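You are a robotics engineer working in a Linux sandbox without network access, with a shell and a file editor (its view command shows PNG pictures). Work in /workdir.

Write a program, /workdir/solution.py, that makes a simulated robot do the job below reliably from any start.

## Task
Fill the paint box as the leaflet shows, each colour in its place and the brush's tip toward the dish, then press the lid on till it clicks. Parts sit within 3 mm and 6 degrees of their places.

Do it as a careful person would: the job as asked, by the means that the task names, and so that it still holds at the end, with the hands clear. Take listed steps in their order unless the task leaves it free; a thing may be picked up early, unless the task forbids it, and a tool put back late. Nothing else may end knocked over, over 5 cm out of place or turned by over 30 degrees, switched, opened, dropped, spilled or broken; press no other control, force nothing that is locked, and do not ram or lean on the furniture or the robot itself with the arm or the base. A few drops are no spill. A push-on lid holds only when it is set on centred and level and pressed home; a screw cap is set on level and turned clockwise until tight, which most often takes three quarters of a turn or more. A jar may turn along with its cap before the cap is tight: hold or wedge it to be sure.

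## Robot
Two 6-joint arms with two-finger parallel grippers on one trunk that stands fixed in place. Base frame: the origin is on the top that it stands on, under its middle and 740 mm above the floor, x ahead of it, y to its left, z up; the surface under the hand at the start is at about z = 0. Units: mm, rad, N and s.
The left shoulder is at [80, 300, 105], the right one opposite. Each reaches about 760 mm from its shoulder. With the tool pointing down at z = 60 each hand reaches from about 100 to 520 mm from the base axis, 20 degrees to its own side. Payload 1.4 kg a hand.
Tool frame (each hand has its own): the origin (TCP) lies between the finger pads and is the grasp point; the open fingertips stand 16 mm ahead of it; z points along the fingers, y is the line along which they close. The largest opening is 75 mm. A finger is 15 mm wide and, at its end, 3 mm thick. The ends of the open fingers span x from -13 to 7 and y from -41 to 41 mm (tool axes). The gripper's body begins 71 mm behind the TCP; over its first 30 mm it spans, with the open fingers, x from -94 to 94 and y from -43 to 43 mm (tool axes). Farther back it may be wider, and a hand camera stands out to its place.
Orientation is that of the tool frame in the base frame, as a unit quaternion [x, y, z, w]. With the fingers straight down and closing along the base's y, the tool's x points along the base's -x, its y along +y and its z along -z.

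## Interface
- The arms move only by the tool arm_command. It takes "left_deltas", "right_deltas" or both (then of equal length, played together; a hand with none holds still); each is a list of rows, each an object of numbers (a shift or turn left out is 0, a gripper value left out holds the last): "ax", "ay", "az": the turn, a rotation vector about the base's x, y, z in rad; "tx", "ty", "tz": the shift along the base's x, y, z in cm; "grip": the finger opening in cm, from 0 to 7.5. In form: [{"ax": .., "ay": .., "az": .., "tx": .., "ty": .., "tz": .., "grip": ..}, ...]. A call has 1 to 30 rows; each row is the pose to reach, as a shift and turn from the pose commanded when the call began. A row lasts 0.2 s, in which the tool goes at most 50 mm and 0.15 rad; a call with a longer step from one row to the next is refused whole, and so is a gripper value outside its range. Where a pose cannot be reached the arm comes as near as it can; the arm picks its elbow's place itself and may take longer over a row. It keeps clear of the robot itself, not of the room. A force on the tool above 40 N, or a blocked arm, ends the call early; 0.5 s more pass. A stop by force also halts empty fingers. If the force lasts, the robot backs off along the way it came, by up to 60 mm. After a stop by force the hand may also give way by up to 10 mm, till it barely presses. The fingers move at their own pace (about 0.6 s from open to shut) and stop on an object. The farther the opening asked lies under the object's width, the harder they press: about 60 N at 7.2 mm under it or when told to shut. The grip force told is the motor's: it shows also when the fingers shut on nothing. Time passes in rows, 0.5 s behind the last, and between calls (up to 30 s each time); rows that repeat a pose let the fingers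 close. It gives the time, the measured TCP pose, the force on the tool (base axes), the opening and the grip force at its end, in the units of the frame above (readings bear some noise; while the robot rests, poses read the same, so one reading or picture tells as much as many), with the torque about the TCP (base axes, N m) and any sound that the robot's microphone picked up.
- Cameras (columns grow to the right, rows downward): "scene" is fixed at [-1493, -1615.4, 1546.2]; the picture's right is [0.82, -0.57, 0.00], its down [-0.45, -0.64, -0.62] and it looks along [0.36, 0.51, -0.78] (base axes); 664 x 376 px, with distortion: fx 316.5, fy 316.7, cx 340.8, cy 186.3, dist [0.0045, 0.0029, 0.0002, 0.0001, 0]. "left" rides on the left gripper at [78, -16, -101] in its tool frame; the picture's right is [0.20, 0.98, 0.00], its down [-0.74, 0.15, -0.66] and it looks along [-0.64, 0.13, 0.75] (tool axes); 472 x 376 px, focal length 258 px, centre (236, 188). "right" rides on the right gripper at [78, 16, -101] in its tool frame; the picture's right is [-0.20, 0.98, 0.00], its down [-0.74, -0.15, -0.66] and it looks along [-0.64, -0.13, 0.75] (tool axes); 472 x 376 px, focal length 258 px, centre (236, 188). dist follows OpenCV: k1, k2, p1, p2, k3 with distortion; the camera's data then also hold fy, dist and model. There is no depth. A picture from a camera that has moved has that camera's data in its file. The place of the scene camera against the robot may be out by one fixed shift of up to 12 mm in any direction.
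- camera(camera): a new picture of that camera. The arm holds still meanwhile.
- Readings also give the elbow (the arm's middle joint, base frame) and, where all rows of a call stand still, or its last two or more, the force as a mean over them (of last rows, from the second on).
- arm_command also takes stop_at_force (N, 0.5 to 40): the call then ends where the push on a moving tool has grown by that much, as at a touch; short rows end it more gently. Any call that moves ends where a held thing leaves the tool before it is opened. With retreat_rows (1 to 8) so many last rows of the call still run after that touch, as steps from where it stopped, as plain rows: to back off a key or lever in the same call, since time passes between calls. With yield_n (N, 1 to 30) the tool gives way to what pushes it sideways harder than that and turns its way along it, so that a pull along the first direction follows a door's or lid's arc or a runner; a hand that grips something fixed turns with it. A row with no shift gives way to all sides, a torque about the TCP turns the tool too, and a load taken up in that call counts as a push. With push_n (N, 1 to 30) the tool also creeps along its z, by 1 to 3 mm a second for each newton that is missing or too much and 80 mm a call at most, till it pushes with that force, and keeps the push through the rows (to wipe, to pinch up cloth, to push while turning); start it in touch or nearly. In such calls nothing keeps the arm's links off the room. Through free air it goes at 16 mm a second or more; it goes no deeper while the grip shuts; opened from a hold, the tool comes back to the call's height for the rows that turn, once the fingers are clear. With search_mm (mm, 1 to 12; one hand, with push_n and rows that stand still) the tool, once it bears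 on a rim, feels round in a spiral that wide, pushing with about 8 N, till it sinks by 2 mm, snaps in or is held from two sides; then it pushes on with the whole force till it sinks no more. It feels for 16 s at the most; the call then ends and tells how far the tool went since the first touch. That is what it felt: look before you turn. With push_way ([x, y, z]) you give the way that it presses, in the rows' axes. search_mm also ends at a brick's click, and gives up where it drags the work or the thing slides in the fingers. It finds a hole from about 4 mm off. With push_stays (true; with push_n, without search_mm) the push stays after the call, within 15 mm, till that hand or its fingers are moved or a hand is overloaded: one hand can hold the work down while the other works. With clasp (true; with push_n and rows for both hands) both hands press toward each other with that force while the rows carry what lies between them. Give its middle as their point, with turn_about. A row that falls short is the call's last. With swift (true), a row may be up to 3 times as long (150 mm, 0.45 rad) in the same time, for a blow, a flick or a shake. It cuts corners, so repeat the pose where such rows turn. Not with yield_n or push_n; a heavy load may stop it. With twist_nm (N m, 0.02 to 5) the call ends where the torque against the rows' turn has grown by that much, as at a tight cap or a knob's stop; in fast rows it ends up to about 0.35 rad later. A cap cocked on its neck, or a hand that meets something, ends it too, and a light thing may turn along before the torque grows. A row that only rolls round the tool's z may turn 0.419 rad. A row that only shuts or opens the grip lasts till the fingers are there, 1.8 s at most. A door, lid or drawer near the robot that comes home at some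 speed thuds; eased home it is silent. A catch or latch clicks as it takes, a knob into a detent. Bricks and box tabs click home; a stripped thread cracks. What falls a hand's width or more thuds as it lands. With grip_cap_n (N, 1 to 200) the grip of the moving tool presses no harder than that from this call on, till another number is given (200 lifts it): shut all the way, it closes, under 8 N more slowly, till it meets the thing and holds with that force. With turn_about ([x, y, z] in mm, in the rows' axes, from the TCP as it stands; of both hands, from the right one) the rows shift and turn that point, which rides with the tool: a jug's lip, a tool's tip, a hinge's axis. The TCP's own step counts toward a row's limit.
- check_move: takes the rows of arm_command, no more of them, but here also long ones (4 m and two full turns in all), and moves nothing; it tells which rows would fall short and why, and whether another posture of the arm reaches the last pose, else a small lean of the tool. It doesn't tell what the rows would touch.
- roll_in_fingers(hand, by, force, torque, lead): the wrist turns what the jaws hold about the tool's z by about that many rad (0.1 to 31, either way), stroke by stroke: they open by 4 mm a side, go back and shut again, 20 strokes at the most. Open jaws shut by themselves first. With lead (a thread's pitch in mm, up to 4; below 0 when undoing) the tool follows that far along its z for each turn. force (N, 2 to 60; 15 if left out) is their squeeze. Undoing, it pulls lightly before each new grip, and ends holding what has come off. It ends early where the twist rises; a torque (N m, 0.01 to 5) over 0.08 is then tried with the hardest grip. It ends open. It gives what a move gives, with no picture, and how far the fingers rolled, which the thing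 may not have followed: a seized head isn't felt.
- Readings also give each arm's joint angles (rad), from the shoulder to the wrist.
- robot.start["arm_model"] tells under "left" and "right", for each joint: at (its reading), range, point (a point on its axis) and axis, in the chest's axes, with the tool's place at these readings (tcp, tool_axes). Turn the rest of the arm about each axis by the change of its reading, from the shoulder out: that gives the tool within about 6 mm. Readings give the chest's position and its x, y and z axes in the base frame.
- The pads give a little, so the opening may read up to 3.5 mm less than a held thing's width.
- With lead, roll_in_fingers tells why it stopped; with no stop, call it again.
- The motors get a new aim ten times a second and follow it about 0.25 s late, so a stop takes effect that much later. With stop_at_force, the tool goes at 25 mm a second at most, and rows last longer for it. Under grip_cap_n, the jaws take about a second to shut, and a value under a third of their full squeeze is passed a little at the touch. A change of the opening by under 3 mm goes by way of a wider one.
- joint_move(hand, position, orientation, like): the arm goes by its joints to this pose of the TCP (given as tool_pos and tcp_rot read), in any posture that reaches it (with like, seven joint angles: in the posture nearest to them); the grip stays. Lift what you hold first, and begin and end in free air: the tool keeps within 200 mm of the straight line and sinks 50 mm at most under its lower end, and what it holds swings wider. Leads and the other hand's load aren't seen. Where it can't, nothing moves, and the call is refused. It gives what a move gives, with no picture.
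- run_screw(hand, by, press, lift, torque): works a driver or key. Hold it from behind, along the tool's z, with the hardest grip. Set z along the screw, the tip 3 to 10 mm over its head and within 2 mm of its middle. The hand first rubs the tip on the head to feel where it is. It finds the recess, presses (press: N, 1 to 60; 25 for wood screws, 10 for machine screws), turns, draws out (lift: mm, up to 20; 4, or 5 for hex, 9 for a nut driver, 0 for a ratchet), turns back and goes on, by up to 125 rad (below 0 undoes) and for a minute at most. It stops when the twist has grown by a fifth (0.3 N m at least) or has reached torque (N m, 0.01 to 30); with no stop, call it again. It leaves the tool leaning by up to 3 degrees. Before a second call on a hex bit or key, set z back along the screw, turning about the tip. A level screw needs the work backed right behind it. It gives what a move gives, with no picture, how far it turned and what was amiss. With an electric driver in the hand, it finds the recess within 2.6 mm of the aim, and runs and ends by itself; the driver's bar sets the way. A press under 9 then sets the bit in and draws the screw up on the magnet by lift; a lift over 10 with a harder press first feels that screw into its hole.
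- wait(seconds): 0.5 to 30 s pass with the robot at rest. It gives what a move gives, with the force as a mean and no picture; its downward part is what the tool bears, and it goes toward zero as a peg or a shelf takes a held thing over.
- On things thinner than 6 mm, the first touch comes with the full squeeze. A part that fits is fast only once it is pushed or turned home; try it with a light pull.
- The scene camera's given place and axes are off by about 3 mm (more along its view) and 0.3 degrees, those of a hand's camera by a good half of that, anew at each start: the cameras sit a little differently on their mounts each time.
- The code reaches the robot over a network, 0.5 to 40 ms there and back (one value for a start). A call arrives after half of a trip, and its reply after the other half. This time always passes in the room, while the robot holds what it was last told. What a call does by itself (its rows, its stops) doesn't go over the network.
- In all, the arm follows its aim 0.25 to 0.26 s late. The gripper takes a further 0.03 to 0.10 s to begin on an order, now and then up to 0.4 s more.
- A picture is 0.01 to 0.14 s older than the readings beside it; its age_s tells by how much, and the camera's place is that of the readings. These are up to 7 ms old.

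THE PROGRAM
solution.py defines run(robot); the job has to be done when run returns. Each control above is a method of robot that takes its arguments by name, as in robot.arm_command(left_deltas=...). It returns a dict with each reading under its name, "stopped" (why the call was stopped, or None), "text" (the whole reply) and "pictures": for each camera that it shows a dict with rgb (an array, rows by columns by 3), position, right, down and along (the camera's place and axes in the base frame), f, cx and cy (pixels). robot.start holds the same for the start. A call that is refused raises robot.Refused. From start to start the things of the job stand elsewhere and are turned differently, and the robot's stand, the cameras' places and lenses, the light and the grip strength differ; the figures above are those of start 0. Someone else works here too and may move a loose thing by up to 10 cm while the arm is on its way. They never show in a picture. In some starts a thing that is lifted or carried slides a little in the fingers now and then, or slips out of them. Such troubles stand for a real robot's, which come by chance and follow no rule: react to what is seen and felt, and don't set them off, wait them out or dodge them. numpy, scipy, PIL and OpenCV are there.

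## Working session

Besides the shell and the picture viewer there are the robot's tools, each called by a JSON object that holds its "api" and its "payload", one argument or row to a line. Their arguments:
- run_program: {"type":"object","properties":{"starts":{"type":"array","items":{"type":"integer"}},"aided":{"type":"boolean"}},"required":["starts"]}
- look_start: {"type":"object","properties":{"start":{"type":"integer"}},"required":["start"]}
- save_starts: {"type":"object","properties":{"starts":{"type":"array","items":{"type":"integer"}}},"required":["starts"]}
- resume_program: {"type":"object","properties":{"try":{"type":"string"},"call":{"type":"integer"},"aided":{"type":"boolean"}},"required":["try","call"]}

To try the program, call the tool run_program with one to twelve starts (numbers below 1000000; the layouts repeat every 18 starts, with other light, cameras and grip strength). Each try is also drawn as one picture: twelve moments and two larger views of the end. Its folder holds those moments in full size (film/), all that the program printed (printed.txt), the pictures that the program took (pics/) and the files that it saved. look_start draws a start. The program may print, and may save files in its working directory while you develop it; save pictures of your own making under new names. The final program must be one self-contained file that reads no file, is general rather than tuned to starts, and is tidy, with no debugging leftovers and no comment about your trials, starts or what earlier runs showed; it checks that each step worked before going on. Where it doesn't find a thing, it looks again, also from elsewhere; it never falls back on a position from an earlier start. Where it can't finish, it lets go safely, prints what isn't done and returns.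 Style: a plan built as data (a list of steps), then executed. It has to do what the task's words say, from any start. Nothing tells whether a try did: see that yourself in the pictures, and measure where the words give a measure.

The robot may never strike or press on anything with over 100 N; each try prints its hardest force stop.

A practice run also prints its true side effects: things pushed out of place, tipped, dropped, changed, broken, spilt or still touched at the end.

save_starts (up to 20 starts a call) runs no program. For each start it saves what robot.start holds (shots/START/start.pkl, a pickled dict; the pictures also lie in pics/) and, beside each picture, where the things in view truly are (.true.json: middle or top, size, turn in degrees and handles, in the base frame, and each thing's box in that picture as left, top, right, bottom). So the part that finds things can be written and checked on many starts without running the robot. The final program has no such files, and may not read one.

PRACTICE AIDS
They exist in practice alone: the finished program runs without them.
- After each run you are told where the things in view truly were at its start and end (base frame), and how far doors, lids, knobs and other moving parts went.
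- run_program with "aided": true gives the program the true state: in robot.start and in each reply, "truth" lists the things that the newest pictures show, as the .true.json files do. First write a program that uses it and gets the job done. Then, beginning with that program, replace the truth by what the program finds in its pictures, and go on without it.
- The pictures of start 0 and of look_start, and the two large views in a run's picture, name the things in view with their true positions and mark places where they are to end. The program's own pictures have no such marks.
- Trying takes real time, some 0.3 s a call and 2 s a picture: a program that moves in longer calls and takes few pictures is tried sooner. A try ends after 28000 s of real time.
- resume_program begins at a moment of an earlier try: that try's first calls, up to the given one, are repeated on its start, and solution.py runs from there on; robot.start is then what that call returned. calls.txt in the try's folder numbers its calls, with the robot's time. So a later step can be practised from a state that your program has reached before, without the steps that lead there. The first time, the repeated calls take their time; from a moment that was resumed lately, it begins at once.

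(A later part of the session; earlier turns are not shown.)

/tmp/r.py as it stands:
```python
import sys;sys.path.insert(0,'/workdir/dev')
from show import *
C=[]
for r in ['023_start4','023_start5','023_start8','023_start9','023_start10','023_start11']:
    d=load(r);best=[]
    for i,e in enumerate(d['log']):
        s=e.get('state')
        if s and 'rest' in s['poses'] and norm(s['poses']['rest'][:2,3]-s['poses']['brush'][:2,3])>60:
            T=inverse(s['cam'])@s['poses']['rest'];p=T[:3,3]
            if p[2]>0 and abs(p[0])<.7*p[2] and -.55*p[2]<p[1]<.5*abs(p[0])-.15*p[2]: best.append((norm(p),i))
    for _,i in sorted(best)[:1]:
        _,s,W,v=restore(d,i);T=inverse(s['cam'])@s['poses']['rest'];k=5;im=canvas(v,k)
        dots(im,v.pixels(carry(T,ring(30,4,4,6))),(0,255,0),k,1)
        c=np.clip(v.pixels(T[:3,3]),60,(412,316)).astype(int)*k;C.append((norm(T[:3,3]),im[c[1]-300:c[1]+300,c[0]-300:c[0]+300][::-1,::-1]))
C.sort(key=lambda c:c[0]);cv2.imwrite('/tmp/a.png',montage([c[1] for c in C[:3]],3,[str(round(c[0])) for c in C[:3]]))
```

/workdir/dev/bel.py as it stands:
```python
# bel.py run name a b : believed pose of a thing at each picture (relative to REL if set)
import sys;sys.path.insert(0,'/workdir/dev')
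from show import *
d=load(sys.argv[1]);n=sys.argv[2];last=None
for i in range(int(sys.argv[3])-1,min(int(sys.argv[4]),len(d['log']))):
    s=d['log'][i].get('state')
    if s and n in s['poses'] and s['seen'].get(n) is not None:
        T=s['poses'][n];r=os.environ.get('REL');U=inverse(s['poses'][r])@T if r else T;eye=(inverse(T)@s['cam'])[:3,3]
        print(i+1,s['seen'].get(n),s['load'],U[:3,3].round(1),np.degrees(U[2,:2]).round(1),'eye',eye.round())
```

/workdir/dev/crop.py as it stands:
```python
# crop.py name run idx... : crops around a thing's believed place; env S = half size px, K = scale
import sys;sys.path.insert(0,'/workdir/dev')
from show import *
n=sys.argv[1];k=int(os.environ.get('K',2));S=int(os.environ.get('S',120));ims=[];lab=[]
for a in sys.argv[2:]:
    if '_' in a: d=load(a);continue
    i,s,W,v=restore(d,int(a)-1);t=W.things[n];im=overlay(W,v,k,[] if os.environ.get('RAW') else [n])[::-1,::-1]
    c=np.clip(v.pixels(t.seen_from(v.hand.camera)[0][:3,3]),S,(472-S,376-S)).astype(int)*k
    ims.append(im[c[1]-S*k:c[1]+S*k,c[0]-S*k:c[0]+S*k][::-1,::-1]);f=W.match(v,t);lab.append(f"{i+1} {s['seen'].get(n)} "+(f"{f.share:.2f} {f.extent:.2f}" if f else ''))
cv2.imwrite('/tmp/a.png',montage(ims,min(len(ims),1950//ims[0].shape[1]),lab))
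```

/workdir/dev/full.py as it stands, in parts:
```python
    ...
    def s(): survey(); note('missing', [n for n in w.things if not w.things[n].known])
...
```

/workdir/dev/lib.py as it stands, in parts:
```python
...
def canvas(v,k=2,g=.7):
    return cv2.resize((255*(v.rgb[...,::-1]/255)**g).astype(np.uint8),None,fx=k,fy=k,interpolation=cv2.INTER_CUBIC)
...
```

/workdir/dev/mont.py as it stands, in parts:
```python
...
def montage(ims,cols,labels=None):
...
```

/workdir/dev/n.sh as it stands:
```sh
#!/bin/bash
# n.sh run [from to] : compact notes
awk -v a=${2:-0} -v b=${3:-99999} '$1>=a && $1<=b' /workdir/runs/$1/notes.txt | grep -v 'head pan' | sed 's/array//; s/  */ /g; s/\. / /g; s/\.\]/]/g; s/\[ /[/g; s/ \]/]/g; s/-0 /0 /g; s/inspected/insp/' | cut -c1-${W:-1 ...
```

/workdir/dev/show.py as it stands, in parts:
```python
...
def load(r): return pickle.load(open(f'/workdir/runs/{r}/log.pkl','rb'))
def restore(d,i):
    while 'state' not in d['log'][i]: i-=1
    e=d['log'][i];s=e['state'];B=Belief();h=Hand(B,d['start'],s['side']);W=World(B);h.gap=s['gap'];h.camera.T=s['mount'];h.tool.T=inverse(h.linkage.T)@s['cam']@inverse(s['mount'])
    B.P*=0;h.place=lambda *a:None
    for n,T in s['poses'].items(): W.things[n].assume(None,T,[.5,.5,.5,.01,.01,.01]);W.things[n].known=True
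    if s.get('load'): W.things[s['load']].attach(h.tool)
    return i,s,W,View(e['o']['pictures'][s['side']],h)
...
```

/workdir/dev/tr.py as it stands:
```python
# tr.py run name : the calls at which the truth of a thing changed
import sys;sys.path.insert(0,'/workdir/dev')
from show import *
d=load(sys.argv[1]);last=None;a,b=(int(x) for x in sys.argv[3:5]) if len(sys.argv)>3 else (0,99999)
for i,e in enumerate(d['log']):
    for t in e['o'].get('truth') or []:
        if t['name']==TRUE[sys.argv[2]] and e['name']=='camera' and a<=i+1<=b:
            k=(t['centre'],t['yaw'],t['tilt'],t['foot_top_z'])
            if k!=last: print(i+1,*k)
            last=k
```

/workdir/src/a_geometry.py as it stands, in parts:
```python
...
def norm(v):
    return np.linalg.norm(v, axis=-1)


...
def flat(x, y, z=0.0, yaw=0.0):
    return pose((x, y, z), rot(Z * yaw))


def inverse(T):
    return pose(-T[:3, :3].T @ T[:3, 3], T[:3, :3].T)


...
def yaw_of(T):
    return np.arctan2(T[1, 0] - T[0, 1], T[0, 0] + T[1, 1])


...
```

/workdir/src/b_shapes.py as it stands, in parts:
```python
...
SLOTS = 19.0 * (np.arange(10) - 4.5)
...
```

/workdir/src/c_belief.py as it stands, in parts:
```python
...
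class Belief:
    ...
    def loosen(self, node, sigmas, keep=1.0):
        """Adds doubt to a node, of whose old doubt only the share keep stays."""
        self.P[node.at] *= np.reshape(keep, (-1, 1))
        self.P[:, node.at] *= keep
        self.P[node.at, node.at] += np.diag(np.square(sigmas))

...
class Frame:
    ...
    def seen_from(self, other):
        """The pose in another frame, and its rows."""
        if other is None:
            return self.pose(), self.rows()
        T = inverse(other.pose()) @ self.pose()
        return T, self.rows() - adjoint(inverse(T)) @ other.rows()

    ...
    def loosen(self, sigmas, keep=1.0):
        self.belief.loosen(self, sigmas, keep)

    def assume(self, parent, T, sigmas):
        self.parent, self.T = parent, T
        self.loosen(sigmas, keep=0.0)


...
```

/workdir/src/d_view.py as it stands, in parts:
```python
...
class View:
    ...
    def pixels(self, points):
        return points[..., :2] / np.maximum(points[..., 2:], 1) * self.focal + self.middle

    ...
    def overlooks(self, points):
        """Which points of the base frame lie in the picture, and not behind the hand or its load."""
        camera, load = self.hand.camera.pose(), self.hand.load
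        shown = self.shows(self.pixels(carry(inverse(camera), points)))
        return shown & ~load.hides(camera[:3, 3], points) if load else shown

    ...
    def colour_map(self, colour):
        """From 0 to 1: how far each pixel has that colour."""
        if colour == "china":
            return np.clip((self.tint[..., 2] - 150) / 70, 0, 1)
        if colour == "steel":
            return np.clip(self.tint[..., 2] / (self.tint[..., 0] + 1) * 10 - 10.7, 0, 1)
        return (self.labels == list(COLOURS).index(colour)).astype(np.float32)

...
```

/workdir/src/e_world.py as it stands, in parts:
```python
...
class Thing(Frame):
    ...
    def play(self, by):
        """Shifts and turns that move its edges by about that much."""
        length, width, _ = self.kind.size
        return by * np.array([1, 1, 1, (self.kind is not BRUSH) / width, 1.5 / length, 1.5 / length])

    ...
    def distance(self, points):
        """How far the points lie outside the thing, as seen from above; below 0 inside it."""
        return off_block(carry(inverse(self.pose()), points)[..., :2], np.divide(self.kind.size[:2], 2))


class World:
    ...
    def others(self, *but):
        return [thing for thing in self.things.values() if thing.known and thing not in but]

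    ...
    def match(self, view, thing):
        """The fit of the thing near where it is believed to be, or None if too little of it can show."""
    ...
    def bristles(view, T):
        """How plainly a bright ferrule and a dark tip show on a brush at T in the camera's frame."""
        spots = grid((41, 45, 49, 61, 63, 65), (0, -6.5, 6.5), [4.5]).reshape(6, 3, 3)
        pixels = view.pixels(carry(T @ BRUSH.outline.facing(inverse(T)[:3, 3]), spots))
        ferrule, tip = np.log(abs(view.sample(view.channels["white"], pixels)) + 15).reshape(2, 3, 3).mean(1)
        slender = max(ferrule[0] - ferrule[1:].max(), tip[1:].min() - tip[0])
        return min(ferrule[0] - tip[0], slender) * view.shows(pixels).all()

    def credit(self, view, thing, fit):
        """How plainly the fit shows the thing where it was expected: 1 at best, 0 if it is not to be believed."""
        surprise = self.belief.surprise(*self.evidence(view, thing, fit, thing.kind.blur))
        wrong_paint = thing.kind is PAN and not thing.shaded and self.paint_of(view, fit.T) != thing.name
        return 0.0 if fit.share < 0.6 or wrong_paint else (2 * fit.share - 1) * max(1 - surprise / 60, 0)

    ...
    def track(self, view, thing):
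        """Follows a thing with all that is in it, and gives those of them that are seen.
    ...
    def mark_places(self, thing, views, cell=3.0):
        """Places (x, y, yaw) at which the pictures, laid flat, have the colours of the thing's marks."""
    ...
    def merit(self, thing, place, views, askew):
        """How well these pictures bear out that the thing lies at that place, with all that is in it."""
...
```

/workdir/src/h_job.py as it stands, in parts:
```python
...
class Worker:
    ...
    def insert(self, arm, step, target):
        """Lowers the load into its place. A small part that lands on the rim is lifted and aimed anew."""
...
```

View /tmp/a.png

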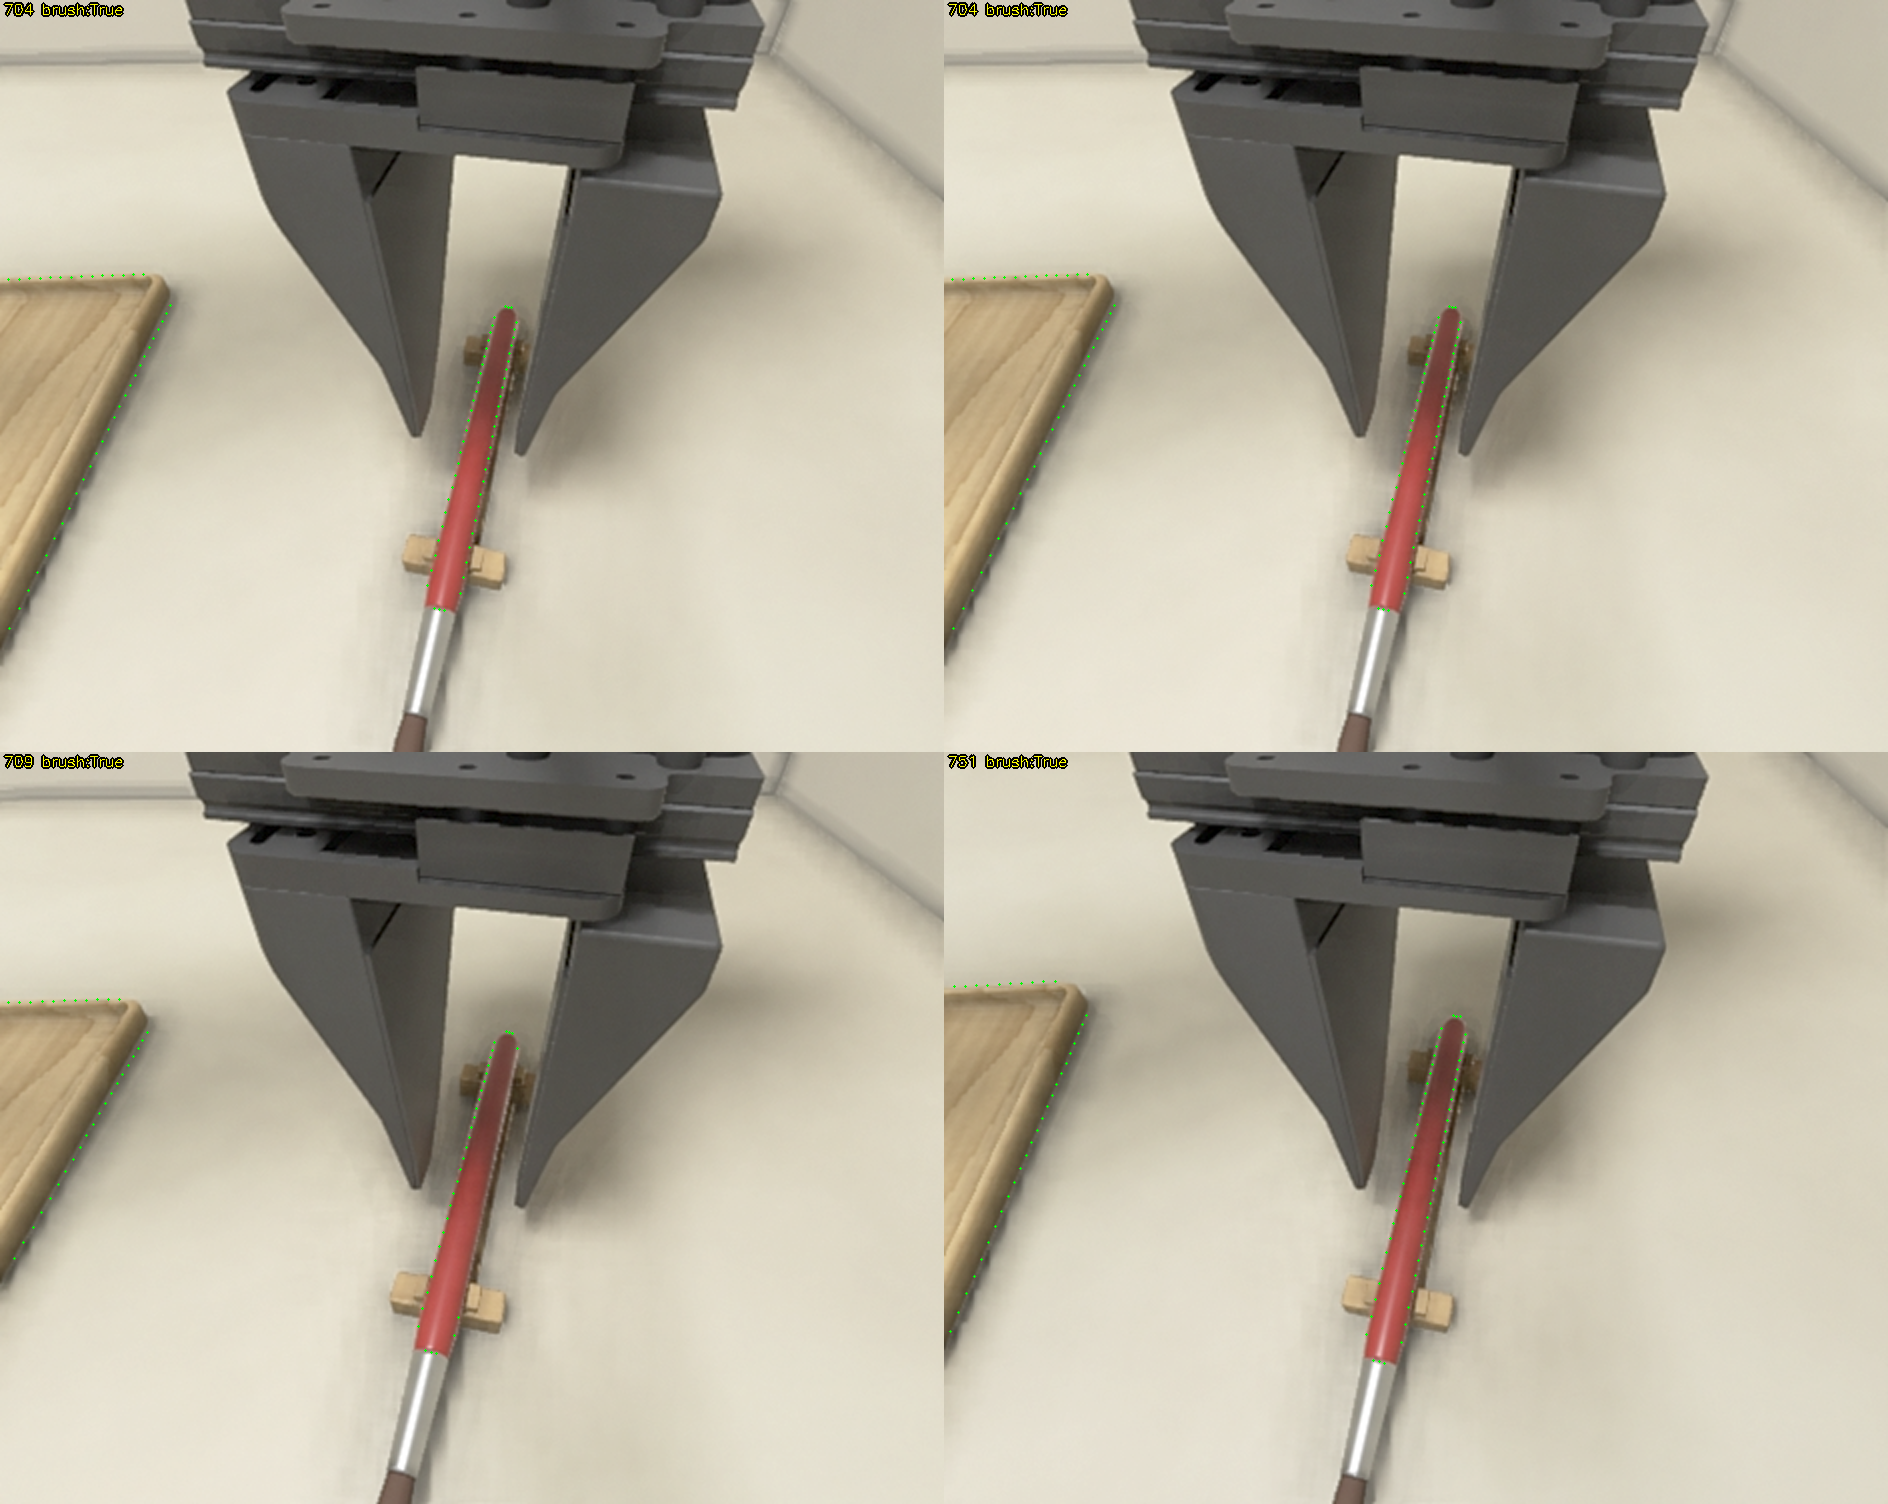

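```bash
cd /workdir && sed -i 's/if p\[2\]>0 and abs(p\[0\])<.7\*p\[2\] and -.55\*p\[2\]<p\[1\]<.5\*abs(p\[0\])-.15\*p\[2\]/if p[2]>0 and abs(p[0])<.85*p[2] and -.68*p[2]<p[1]<1.2*abs(p[0])-.15*p[2]/' /tmp/r.py && sed -i "s/for r in \[/for r in ['020_start1','020_start7','020_start13','020_start14','020_start0',/" /tmp/r.py && python3 /tmp/r.py && echo ok
```

```text
Traceback (most recent call last):
  File "/tmp/r.py", line 8, in <module>
    if s and 'rest' in s['poses'] and norm(s['poses']['rest'][:2,3]-s['poses']['brush'][:2,3])>60:
                                                                    ~~~~~~~~~~^^^^^^^^^
KeyError: 'brush'
```

```bash
cd /workdir && sed -i "s/if s and 'rest' in s\['poses'\] and/if s and 'rest' in s['poses'] and 'brush' in s['poses'] and/" /tmp/r.py && python3 /tmp/r.py && echo ok
```

```text
ok
```

View /tmp/a.png

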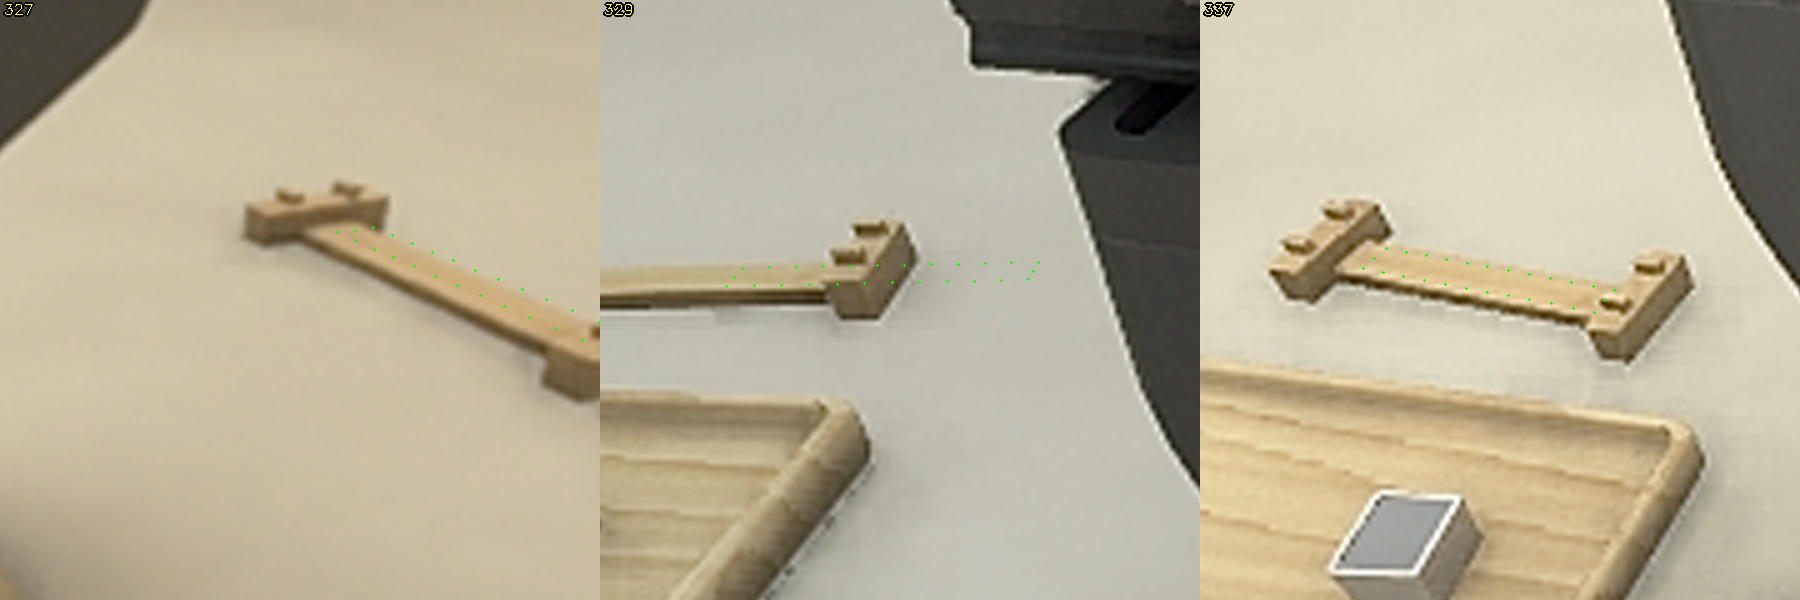

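```bash
cd /workdir && REL=rail python3 dev/bel.py 023_start3 pink 347 356; S=45 K=7 python3 dev/crop.py pink 023_start3 351 353 355; for s in 3 4 5 6 8 9 10 11; do echo == $s; dev/n.sh 023_start$s | awk '/pick yellow/{exit} /aimed|down|insp/{print}' | cut -c1-110 | head -6; done
```

```text
351 True None [-34.5   0.7   5.1] [0.1 0.5] eye [ 74.  14. 160.]
355 True None [-29.5   1.7   6.9] [-1.5  1.1] eye [-18.  81. 173.]
== 3
87 aimed BRR [-0.6 -0.5 5.2 0.8 -0.2 0]
90 down BRR [0.7 0.6 0.8 1.6 -0.9 -0] F 7.1 [-17.7 7.5 6 0 2 16]
98 insp BRR (-0.2, ([0.4, 0.3, -0.3, -0.2, -0.1, -0.1])) [-17.7 7.5 6 0 0 14]
== 4
95 aimed BRR [-0.7 0 5.7 0.4 -0.3 0.1]
98 down BRR [0.6 0.4 1.3 0.9 -0.9 -0] F 4.7 [-18 7 6 0 1 16]
106 insp BRR (-0.1, ([-0.4, -0.2, -0.3, 0.3, 0.1, -0])) [-18 8 6 0 0 14]
== 5
86 aimed BRR [0.6 1.1 5.7 -0.8 0.4 0.2]
88 down BRR [0.5 1.4 4.7 -0.8 0.4 0.2] F 6.2 [-16 9 10 0 1 18]
96 insp BRR (inf, ([1.3, 4.4, 4 , 0.1, 0 , -0.5])) [-16 12 11 0 0 18]
150 aimed BRR [-0.3 -0.2 5.7 -0.6 0.5 0]
153 down BRR [-1.6 -0.5 1.1 -1.4 0.9 0.1] F 5.8 [-18 7 6 0 2 16]
161 insp BRR (-0.1, ([-0.5, -0.3, -0.4, 0.4, 0.1, 0])) [-18 7 6 0 0 14]
== 6
89 aimed BRR [-0.4 -0.9 6.1 0.5 -0.2 0]
91 down BRR [1 0.3 2 1.2 -0.7 0.1] F 3.1 [-17 7 7 0 1 16]
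99 insp BRR (-0.1, ([-0.1, -0.2, -0.2, 0.4, 0 , -0])) [-17 7 6 0 0 14]
== 8
94 aimed BRR [-0.5 -0.6 6.2 0.5 -0.1 -0]
97 down BRR [0.2 -0.4 3.2 0.9 0.4 0] F 5.7 [-15.7 8.6 7 0 1 18]
105 insp BRR (3.8, ([1.6, 0.1, 1.9, 0.3, -1.1, 0.1])) [-15.7 7.6 6 0 1 18]
139 aimed BRR [0.1 1.1 5.9 -0.3 0 0.1]
142 down BRR [-1.2 0 2.2 -0.8 0.5 0] F 6.4 [-17.7 7.6 7 0 1 16]
150 insp BRR (0.0, ([0 , 0.1, -0.3, 0.3, 0.1, -0])) [-17.7 7.6 6 0 0 14]
== 9
98 aimed BRR [-1.2 -0.1 5.4 0.1 0.1 0]
100 down BRR [-1.1 -0.1 2.8 -0.1 0.7 -0] F 7.1 [-13.8 7.5 6 0 1 18]
112 insp BRR (inf, ([3.8, 0.4, 1.8, -0.3, -1.2, 0.1])) [-13.8 7.5 6 0 1 18]
164 aimed BRR [0.6 -0.4 5.8 0.2 0.9 0]
166 down BRR [0.2 -0.3 2.5 0.5 -0.5 -0] F 6.4 [-16 7.1 6 0 1 18]
178 insp BRR (3.9, ([1.5, -0.3, 1.8, -0.4, -1.2, -0])) [-16 7.1 6 0 1 18]
== 10
90 aimed BRR [-0.9 -0.3 5.5 0.6 -0.6 -0]
92 down BRR [-0.6 -0.2 2.3 0.8 0.5 -0] F 6.0 [-16.9 7.3 6 0 2 18]
104 insp BRR (3.8, ([1.3, 0.4, 1.7, -0.1, -1.3, 0])) [-16.9 8.3 6 0 1 18]
142 aimed BRR [0.3 0.9 6.3 -0.4 0.8 0.2]
145 down BRR [-1.2 0 1.3 -1.1 1.2 0.1] F 7.1 [-17.9 8.3 6 0 2 17]
153 insp BRR (-0.3, ([-0.4, -0.1, -0.5, 0.3, 0 , -0])) [-17.9 7.3 6 -1 0 14]
== 11
109 aimed BRR [-1 0.8 6.5 -0.5 -0.3 0.1]
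112 down BRR [0.5 -0.4 1 -1.1 -0.8 -0.1] F 4.5 [-17.5 7.7 6 0 1 16]
120 insp BRR (-0.3, ([0.3, -0.4, -0.5, -0.1, -0.1, 0])) [-17.5 7.7 6 0 0 14]
```

View /tmp/a.png

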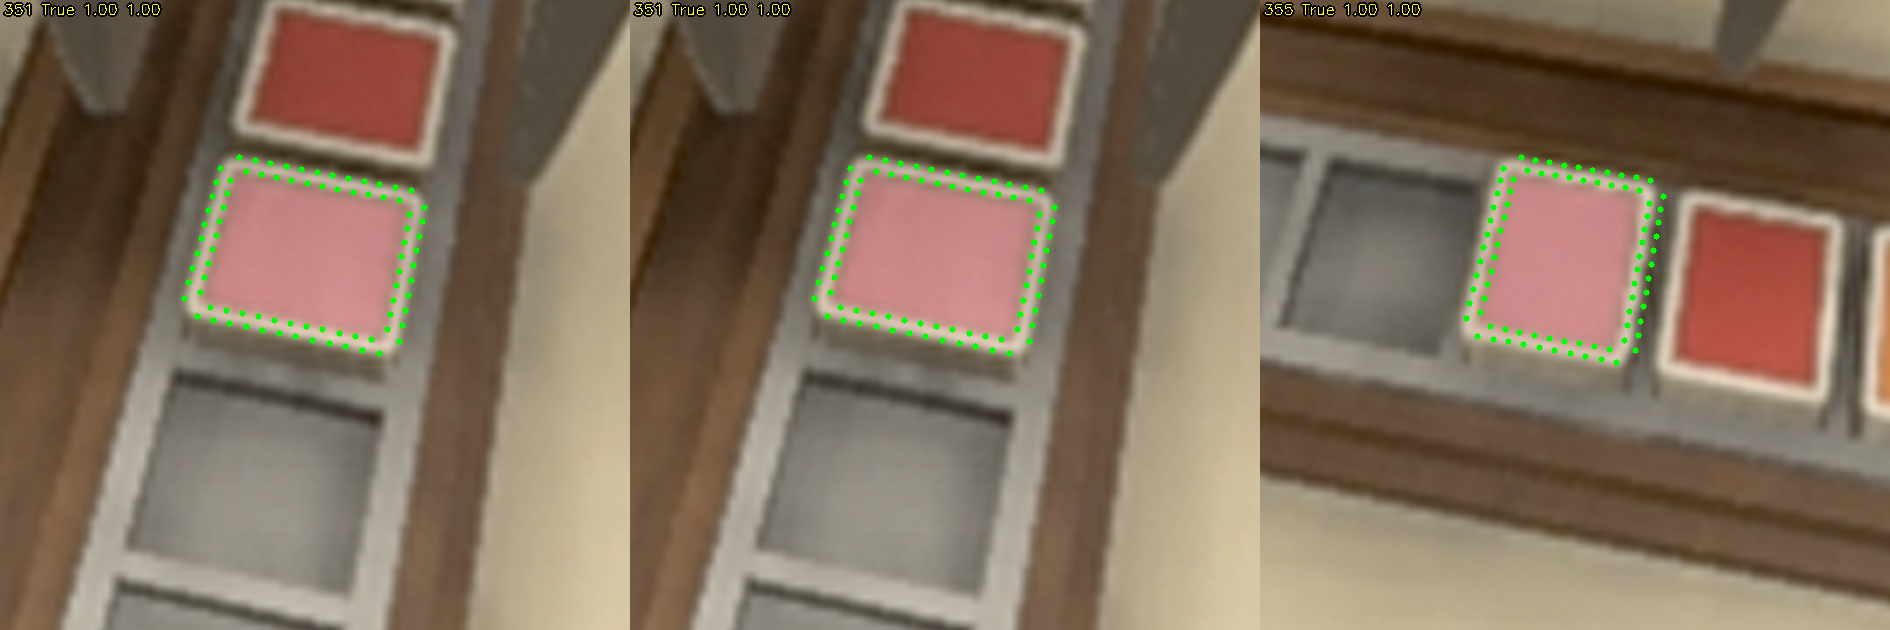

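```bash
cd /workdir && REL=box python3 dev/bel.py 023_start3 rail 338 362;  python3 dev/bel.py 023_start3 box 338 362; REL=box python3 dev/bel.py 023_start3 pink 338 362; python3 dev/tr.py 023_start3 box 300 362; K=3 python3 dev/show.py 023_start3 347 351 355; cat dev/ttrack.py
```

```text
344 True pink [-17.1   8.    6.3] [-0.2 -0.2] eye [ 47.  14. 134.]
347 True pink [-17.1   8.    6.2] [-0.1 -0.2] eye [ 45.  12. 129.]
351 False None [-17.2   8.    6.3] [-0.2 -0.2] eye [ 39.  13. 165.]
355 True None [-17.3   8.    6.4] [-0.2 -0.3] eye [-42.  80. 182.]
344 True pink [231.1 192.9  -0.3] [-0.1  0.2] eye [ 30.  22. 140.]
347 True pink [230.8 193.6  -0.3] [-0.1  0.2] eye [ 28.  21. 135.]
351 True None [231.4 200.7  -0.3] [-0.   0.3] eye [ 23.  22. 171.]
355 True None [231.2 193.7  -0.3] [-0.   0.3] eye [-59.  89. 188.]
344 True pink [-46.5   6.7  16.9] [-0.1 -0. ] eye [-77. -15. 123.]
351 True None [-51.7   8.7  11.5] [-0.1  0.3] eye [ 74.  14. 160.]
355 True None [-46.8   9.7  13.4] [-1.7  0.8] eye [-18.  81. 173.]
301 [241.0, 191.0, 5.0] 85.0 0 [0.0, 11.0]
347 [240.0, 191.0, 5.0] 85.0 0 [0.0, 11.0]
347 pink None None
# push the believed box at random in logged frames, and see whether track finds back
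import sys;sys.path.insert(0,'/workdir/dev')
from show import *
def one(r):
    d=load(r);rng=np.random.default_rng(0);E=[];t0=time.time();bad=[]
    for i,e in enumerate(d['log']):
        if 'state' not in e or not e['state']['seen'].get('box') or rng.random()>.3: continue
        i,s,W,v=restore(d,i);b=W.things['box']
        if norm(b.seen_from(v.hand.camera)[0][:3,3])>260: continue
        for t in W.others(b):
            if not t.parent and b.distance(t.T[:3,3])<0 and t.T[2,3]>4: t.assume(b,inverse(b.T)@t.T,t.play(.3))
        T=b.T;st=W.belief.state();W.track(v,b);e0=norm(offset(T,b.T)[:2]);W.belief.restore(st)
        a=rng.uniform(0,7);m=rng.uniform(2,7);b.T=nudged(T,[m*np.cos(a),m*np.sin(a),0,0,0,rng.normal()*.015]);L=[];fo=W.follow;W.follow=lambda v,t:(lambda f:(f is not None and L.append(f'{t.name[:3]}{f:.2f}'.replace('0.','.')),f)[1])(fo(v,t));seen=W.track(v,b)
        p=carry(inverse(T),v.hand.tool.pose()[:3,3]);p[:2]=np.clip(p[:2],(-110,-20),(110,20))
        err=norm((carry(inverse(s['cam'])@T,p)-carry(b.seen_from(v.hand.camera)[0],p)));E.append((e0,err,bool(seen)))
        if err>2 and seen: bad.append(i+1);print(i+1,s['load'],round(m,1),offset(T,b.T)[:2],*L[:14],flush=True)
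    E=np.array(E);print(r,len(E),'moved unasked',(E[:,0]>1).sum(),'ok',(E[:,1]<1.5).sum(),'lost',(E[:,2]==0).sum(),'wrong',np.array(bad).tolist(),round((time.time()-t0)/len(E),2),'s',flush=True)
pmap(one,sys.argv[1:])
```

```bash
cd /workdir && FULL=1 K=2 python3 dev/show.py 023_start3 347 351; cat > /tmp/t.py <<'EOF'
import sys;sys.path.insert(0,'/workdir/dev')
from show import *
d=load('023_start3');_,s0,_,_=restore(d,346);i,s,W,v=restore(d,350);b=W.things['box']
for n,T in s0['poses'].items(): W.things[n].T=T
r=W.things['rail'];W.things['pink'].T=r.T@flat(SLOTS[3],0,3)
for t in W.others(b):
    if not t.parent and b.distance(t.T[:3,3])<0 and t.T[2,3]>4: t.assume(b,inverse(b.T)@t.T,t.play(1.5 if t.name=='pink' else .3))
b.loosen((2,2,0,0,0,.02))
fo=W.follow
def f(v,t):
    c=fo(v,t);print(t.name,c and round(c,2),b.T[:2,3].round(1),end=' | ');return c
W.follow=f;print([t.name for t in W.track(v,b)],s['seen'])
EOF
python3 /tmp/t.py
```

```text
347 pink None None
box 0.86 [230.8 193.6] | rail 0.95 [230.8 193.6] | yellow 1.0 [230.8 193.6] | orange 1.0 [230.8 193.6] | red 1.0 [230.8 193.6] | pink 1.0 [230.8 193.6] | ['box', 'rail', 'yellow', 'orange', 'red', 'pink'] {'leaflet': None, 'lid': True, 'box': True, 'rail': False, 'yellow': False, 'orange': False, 'red': False, 'pink': True, 'one tray': None, 'other tray': None, 'brush': None, 'purple': True, 'blue': True, 'teal': None, 'green': True, 'brown': None, 'black': None, 'dish': None, 'rest': None}
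```

```bash
cd /workdir && cat dev/tfind.py; python3 dev/ttrack.py 023_start3 023_start5 023_start8 023_start9 | grep moved
```

```text
# tfind.py run name idx... : rediscover a thing in single logged pictures, starting from a wrong place
import sys;sys.path.insert(0,'/workdir/dev')
from show import *
d=load(sys.argv[1]);n=sys.argv[2]
def one(a):
    i,s,W,v=restore(d,int(a)-1);t=W.things[n];T0=t.pose().copy()
    v.hand.load=s.get('load') and W.things[s['load']]
    if n=='box':
        for o in W.others(t,v.hand.load):
            if t.distance(o.pose()[:3,3])<0: o.attach(t);o.loosen(np.array([.3,.3,.3,.003,.003,.003]),0.)
    t.T=flat(40,-30)@t.T;t.known=False
    ok=any(W.discover(t,[v],k) for k in(False,True));e=offset(T0,t.pose())
    return f"{i+1} {s.get('load')} {ok}"+(f" {e[:3].round(1)} {np.degrees(e[5]):.1f}" if ok else '')
print('; '.join(pmap(one,sys.argv[3:])))
023_start3 15 moved unasked 0 ok 15 lost 0 wrong [] 0.24 s
023_start8 31 moved unasked 0 ok 29 lost 0 wrong [] 0.26 s
023_start5 41 moved unasked 0 ok 40 lost 0 wrong [] 0.35 s
023_start9 43 moved unasked 0 ok 42 lost 0 wrong [465] 0.24 s
```

```bash
cd /workdir && cat > /tmp/t.py <<'EOF'
import sys;sys.path.insert(0,'/workdir/dev')
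from show import *
d=load('023_start6');T0=d['log'][789]['state']['poses']['brush'];ims=[];lab=[]
for i in list(range(714,736))+list(range(795,908)):
    if 'state' not in d['log'][i]: continue
    _,s,W,v=restore(d,i);t=W.things['brush'];t.assume(None,T0,[3,3,3,.001,.01,.03]);T=t.seen_from(v.hand.camera)[0]
    if not v.overlooks(T0[None,:3,3])[0]: continue
    f=W.match(v,t)
    print(i+1,round(norm(T[:3,3])),f and (round(f.share,2),round(f.extent,2),round(W.bristles(v,f.T),2)),len(W.mark_places(t,[v])))
EOF
python3 /tmp/t.py | sed 's/np.float[0-9]*//g'
```

```text
718 366 ((1.0), (0.7), (0.87)) 4
723 387 ((1.0), (0.7), (0.86)) 4
727 360 ((1.0), (0.7), (0.0)) 4
731 355 ((1.0), (0.45), (0.89)) 4
735 438 ((1.0), (0.7), (0.53)) 4
799 367 ((1.0), (0.7), (0.89)) 4
804 388 ((1.0), (0.7), (0.92)) 4
808 360 ((1.0), (0.7), (0.0)) 4
812 356 ((1.0), (0.7), (0.95)) 4
816 438 ((1.0), (0.7), (0.58)) 4
820 440 ((1.0), (0.7), (1.0)) 4
825 420 ((1.0), (0.34), (0.63)) 4
829 381 ((1.0), (0.33), (0.86)) 4
858 496 ((1.0), (0.7), (0.0)) 4
886 451 ((1.0), (0.32), (1.05)) 4
908 796 None 4
```

```bash
cd /workdir && cat > /tmp/t.py <<'EOF'
import sys;sys.path.insert(0,'/workdir/dev')
from show import *
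d=load('023_start6');T0=d['log'][789]['state']['poses']['brush'];print(T0[:3,3],yaw_of(T0))
for i in (717,722,798,811,819):
    _,s,W,v=restore(d,i);t=W.things['brush']
    for p in W.mark_places(t,[v])[:2]:
        m=W.merit(t,p,[v],False);f=W.match(v,t)
        print(i+1,np.round(p,2),round(m,2),f and np.array([f.share,f.extent,W.bristles(v,f.T),W.credit(v,t,f)]),f and (s['cam']@f.T)[:3,3])
EOF
python3 /tmp/t.py
```

```text
[478.48 378.72   8.65] -1.8040159801509938
718 [472.   359.     4.41] 0.0 [ 0.66  0.7  -0.    0.23] [469.8  348.74  13.57]
718 [484.94 401.05   7.56] 0.0 [0.57 0.79 0.15 0.  ] [480.13 390.05  12.33]
723 [475.   359.     4.48] 0.0 [ 0.47  0.42 -0.01  0.  ] [473.98 345.08   5.07]
723 [485.02 401.85   7.62] 0.0 [ 0.29  0.75 -1.09  0.  ] [485.4  402.4    9.63]
799 [499.   449.     1.31] 0.0 [ 0.4   0.54 -0.    0.  ] [496.13 440.21   8.15]
799 [487.67 406.48   4.45] 0.0 [ 0.57  0.76 -0.1   0.  ] [488.23 404.87   7.71]
812 [475.   350.     4.48] 0.0 [ 0.53  0.45 -0.01  0.  ] [475.08 346.53   7.18]
812 [485.02 392.85   7.62] 0.0 [ 0.64  0.58 -0.    0.26] [482.47 389.99   7.27]
820 [496.   446.     1.31] 0.0 [ 0.25  0.61 -0.    0.  ] [496.43 445.86   7.98]
820 [484.67 403.48   4.45] 0.0 [ 0.49  0.75 -0.31  0.  ] [481.89 400.33   7.78]
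```

```bash
cd /workdir && cat > /tmp/t.py <<'EOF'
import sys;sys.path.insert(0,'/workdir/dev')
from show import *
d=load('023_start6');T0=d['log'][789]['state']['poses']['brush'];ims=[]
for i in (717,798):
    _,s,W,v=restore(d,i);T=inverse(s['cam'])@T0;k=4;c=np.clip(v.pixels(T[:3,3]),60,(412,316)).astype(int)*k
    for im in (canvas(v,k),cv2.resize(np.dstack([v.colour_map('red')*255]*3).astype(np.uint8),None,fx=k,fy=k,interpolation=0)):
        ims.append(im[c[1]-240:c[1]+240,c[0]-240:c[0]+240])
    print(s['poses'].get('rest')[:3,3])
cv2.imwrite('/tmp/a.png',montage(ims,4,['']*4))
EOF
python3 /tmp/t.py
```

```text
[483.76 402.25   0.  ]
[483.76 402.25   0.  ]
```

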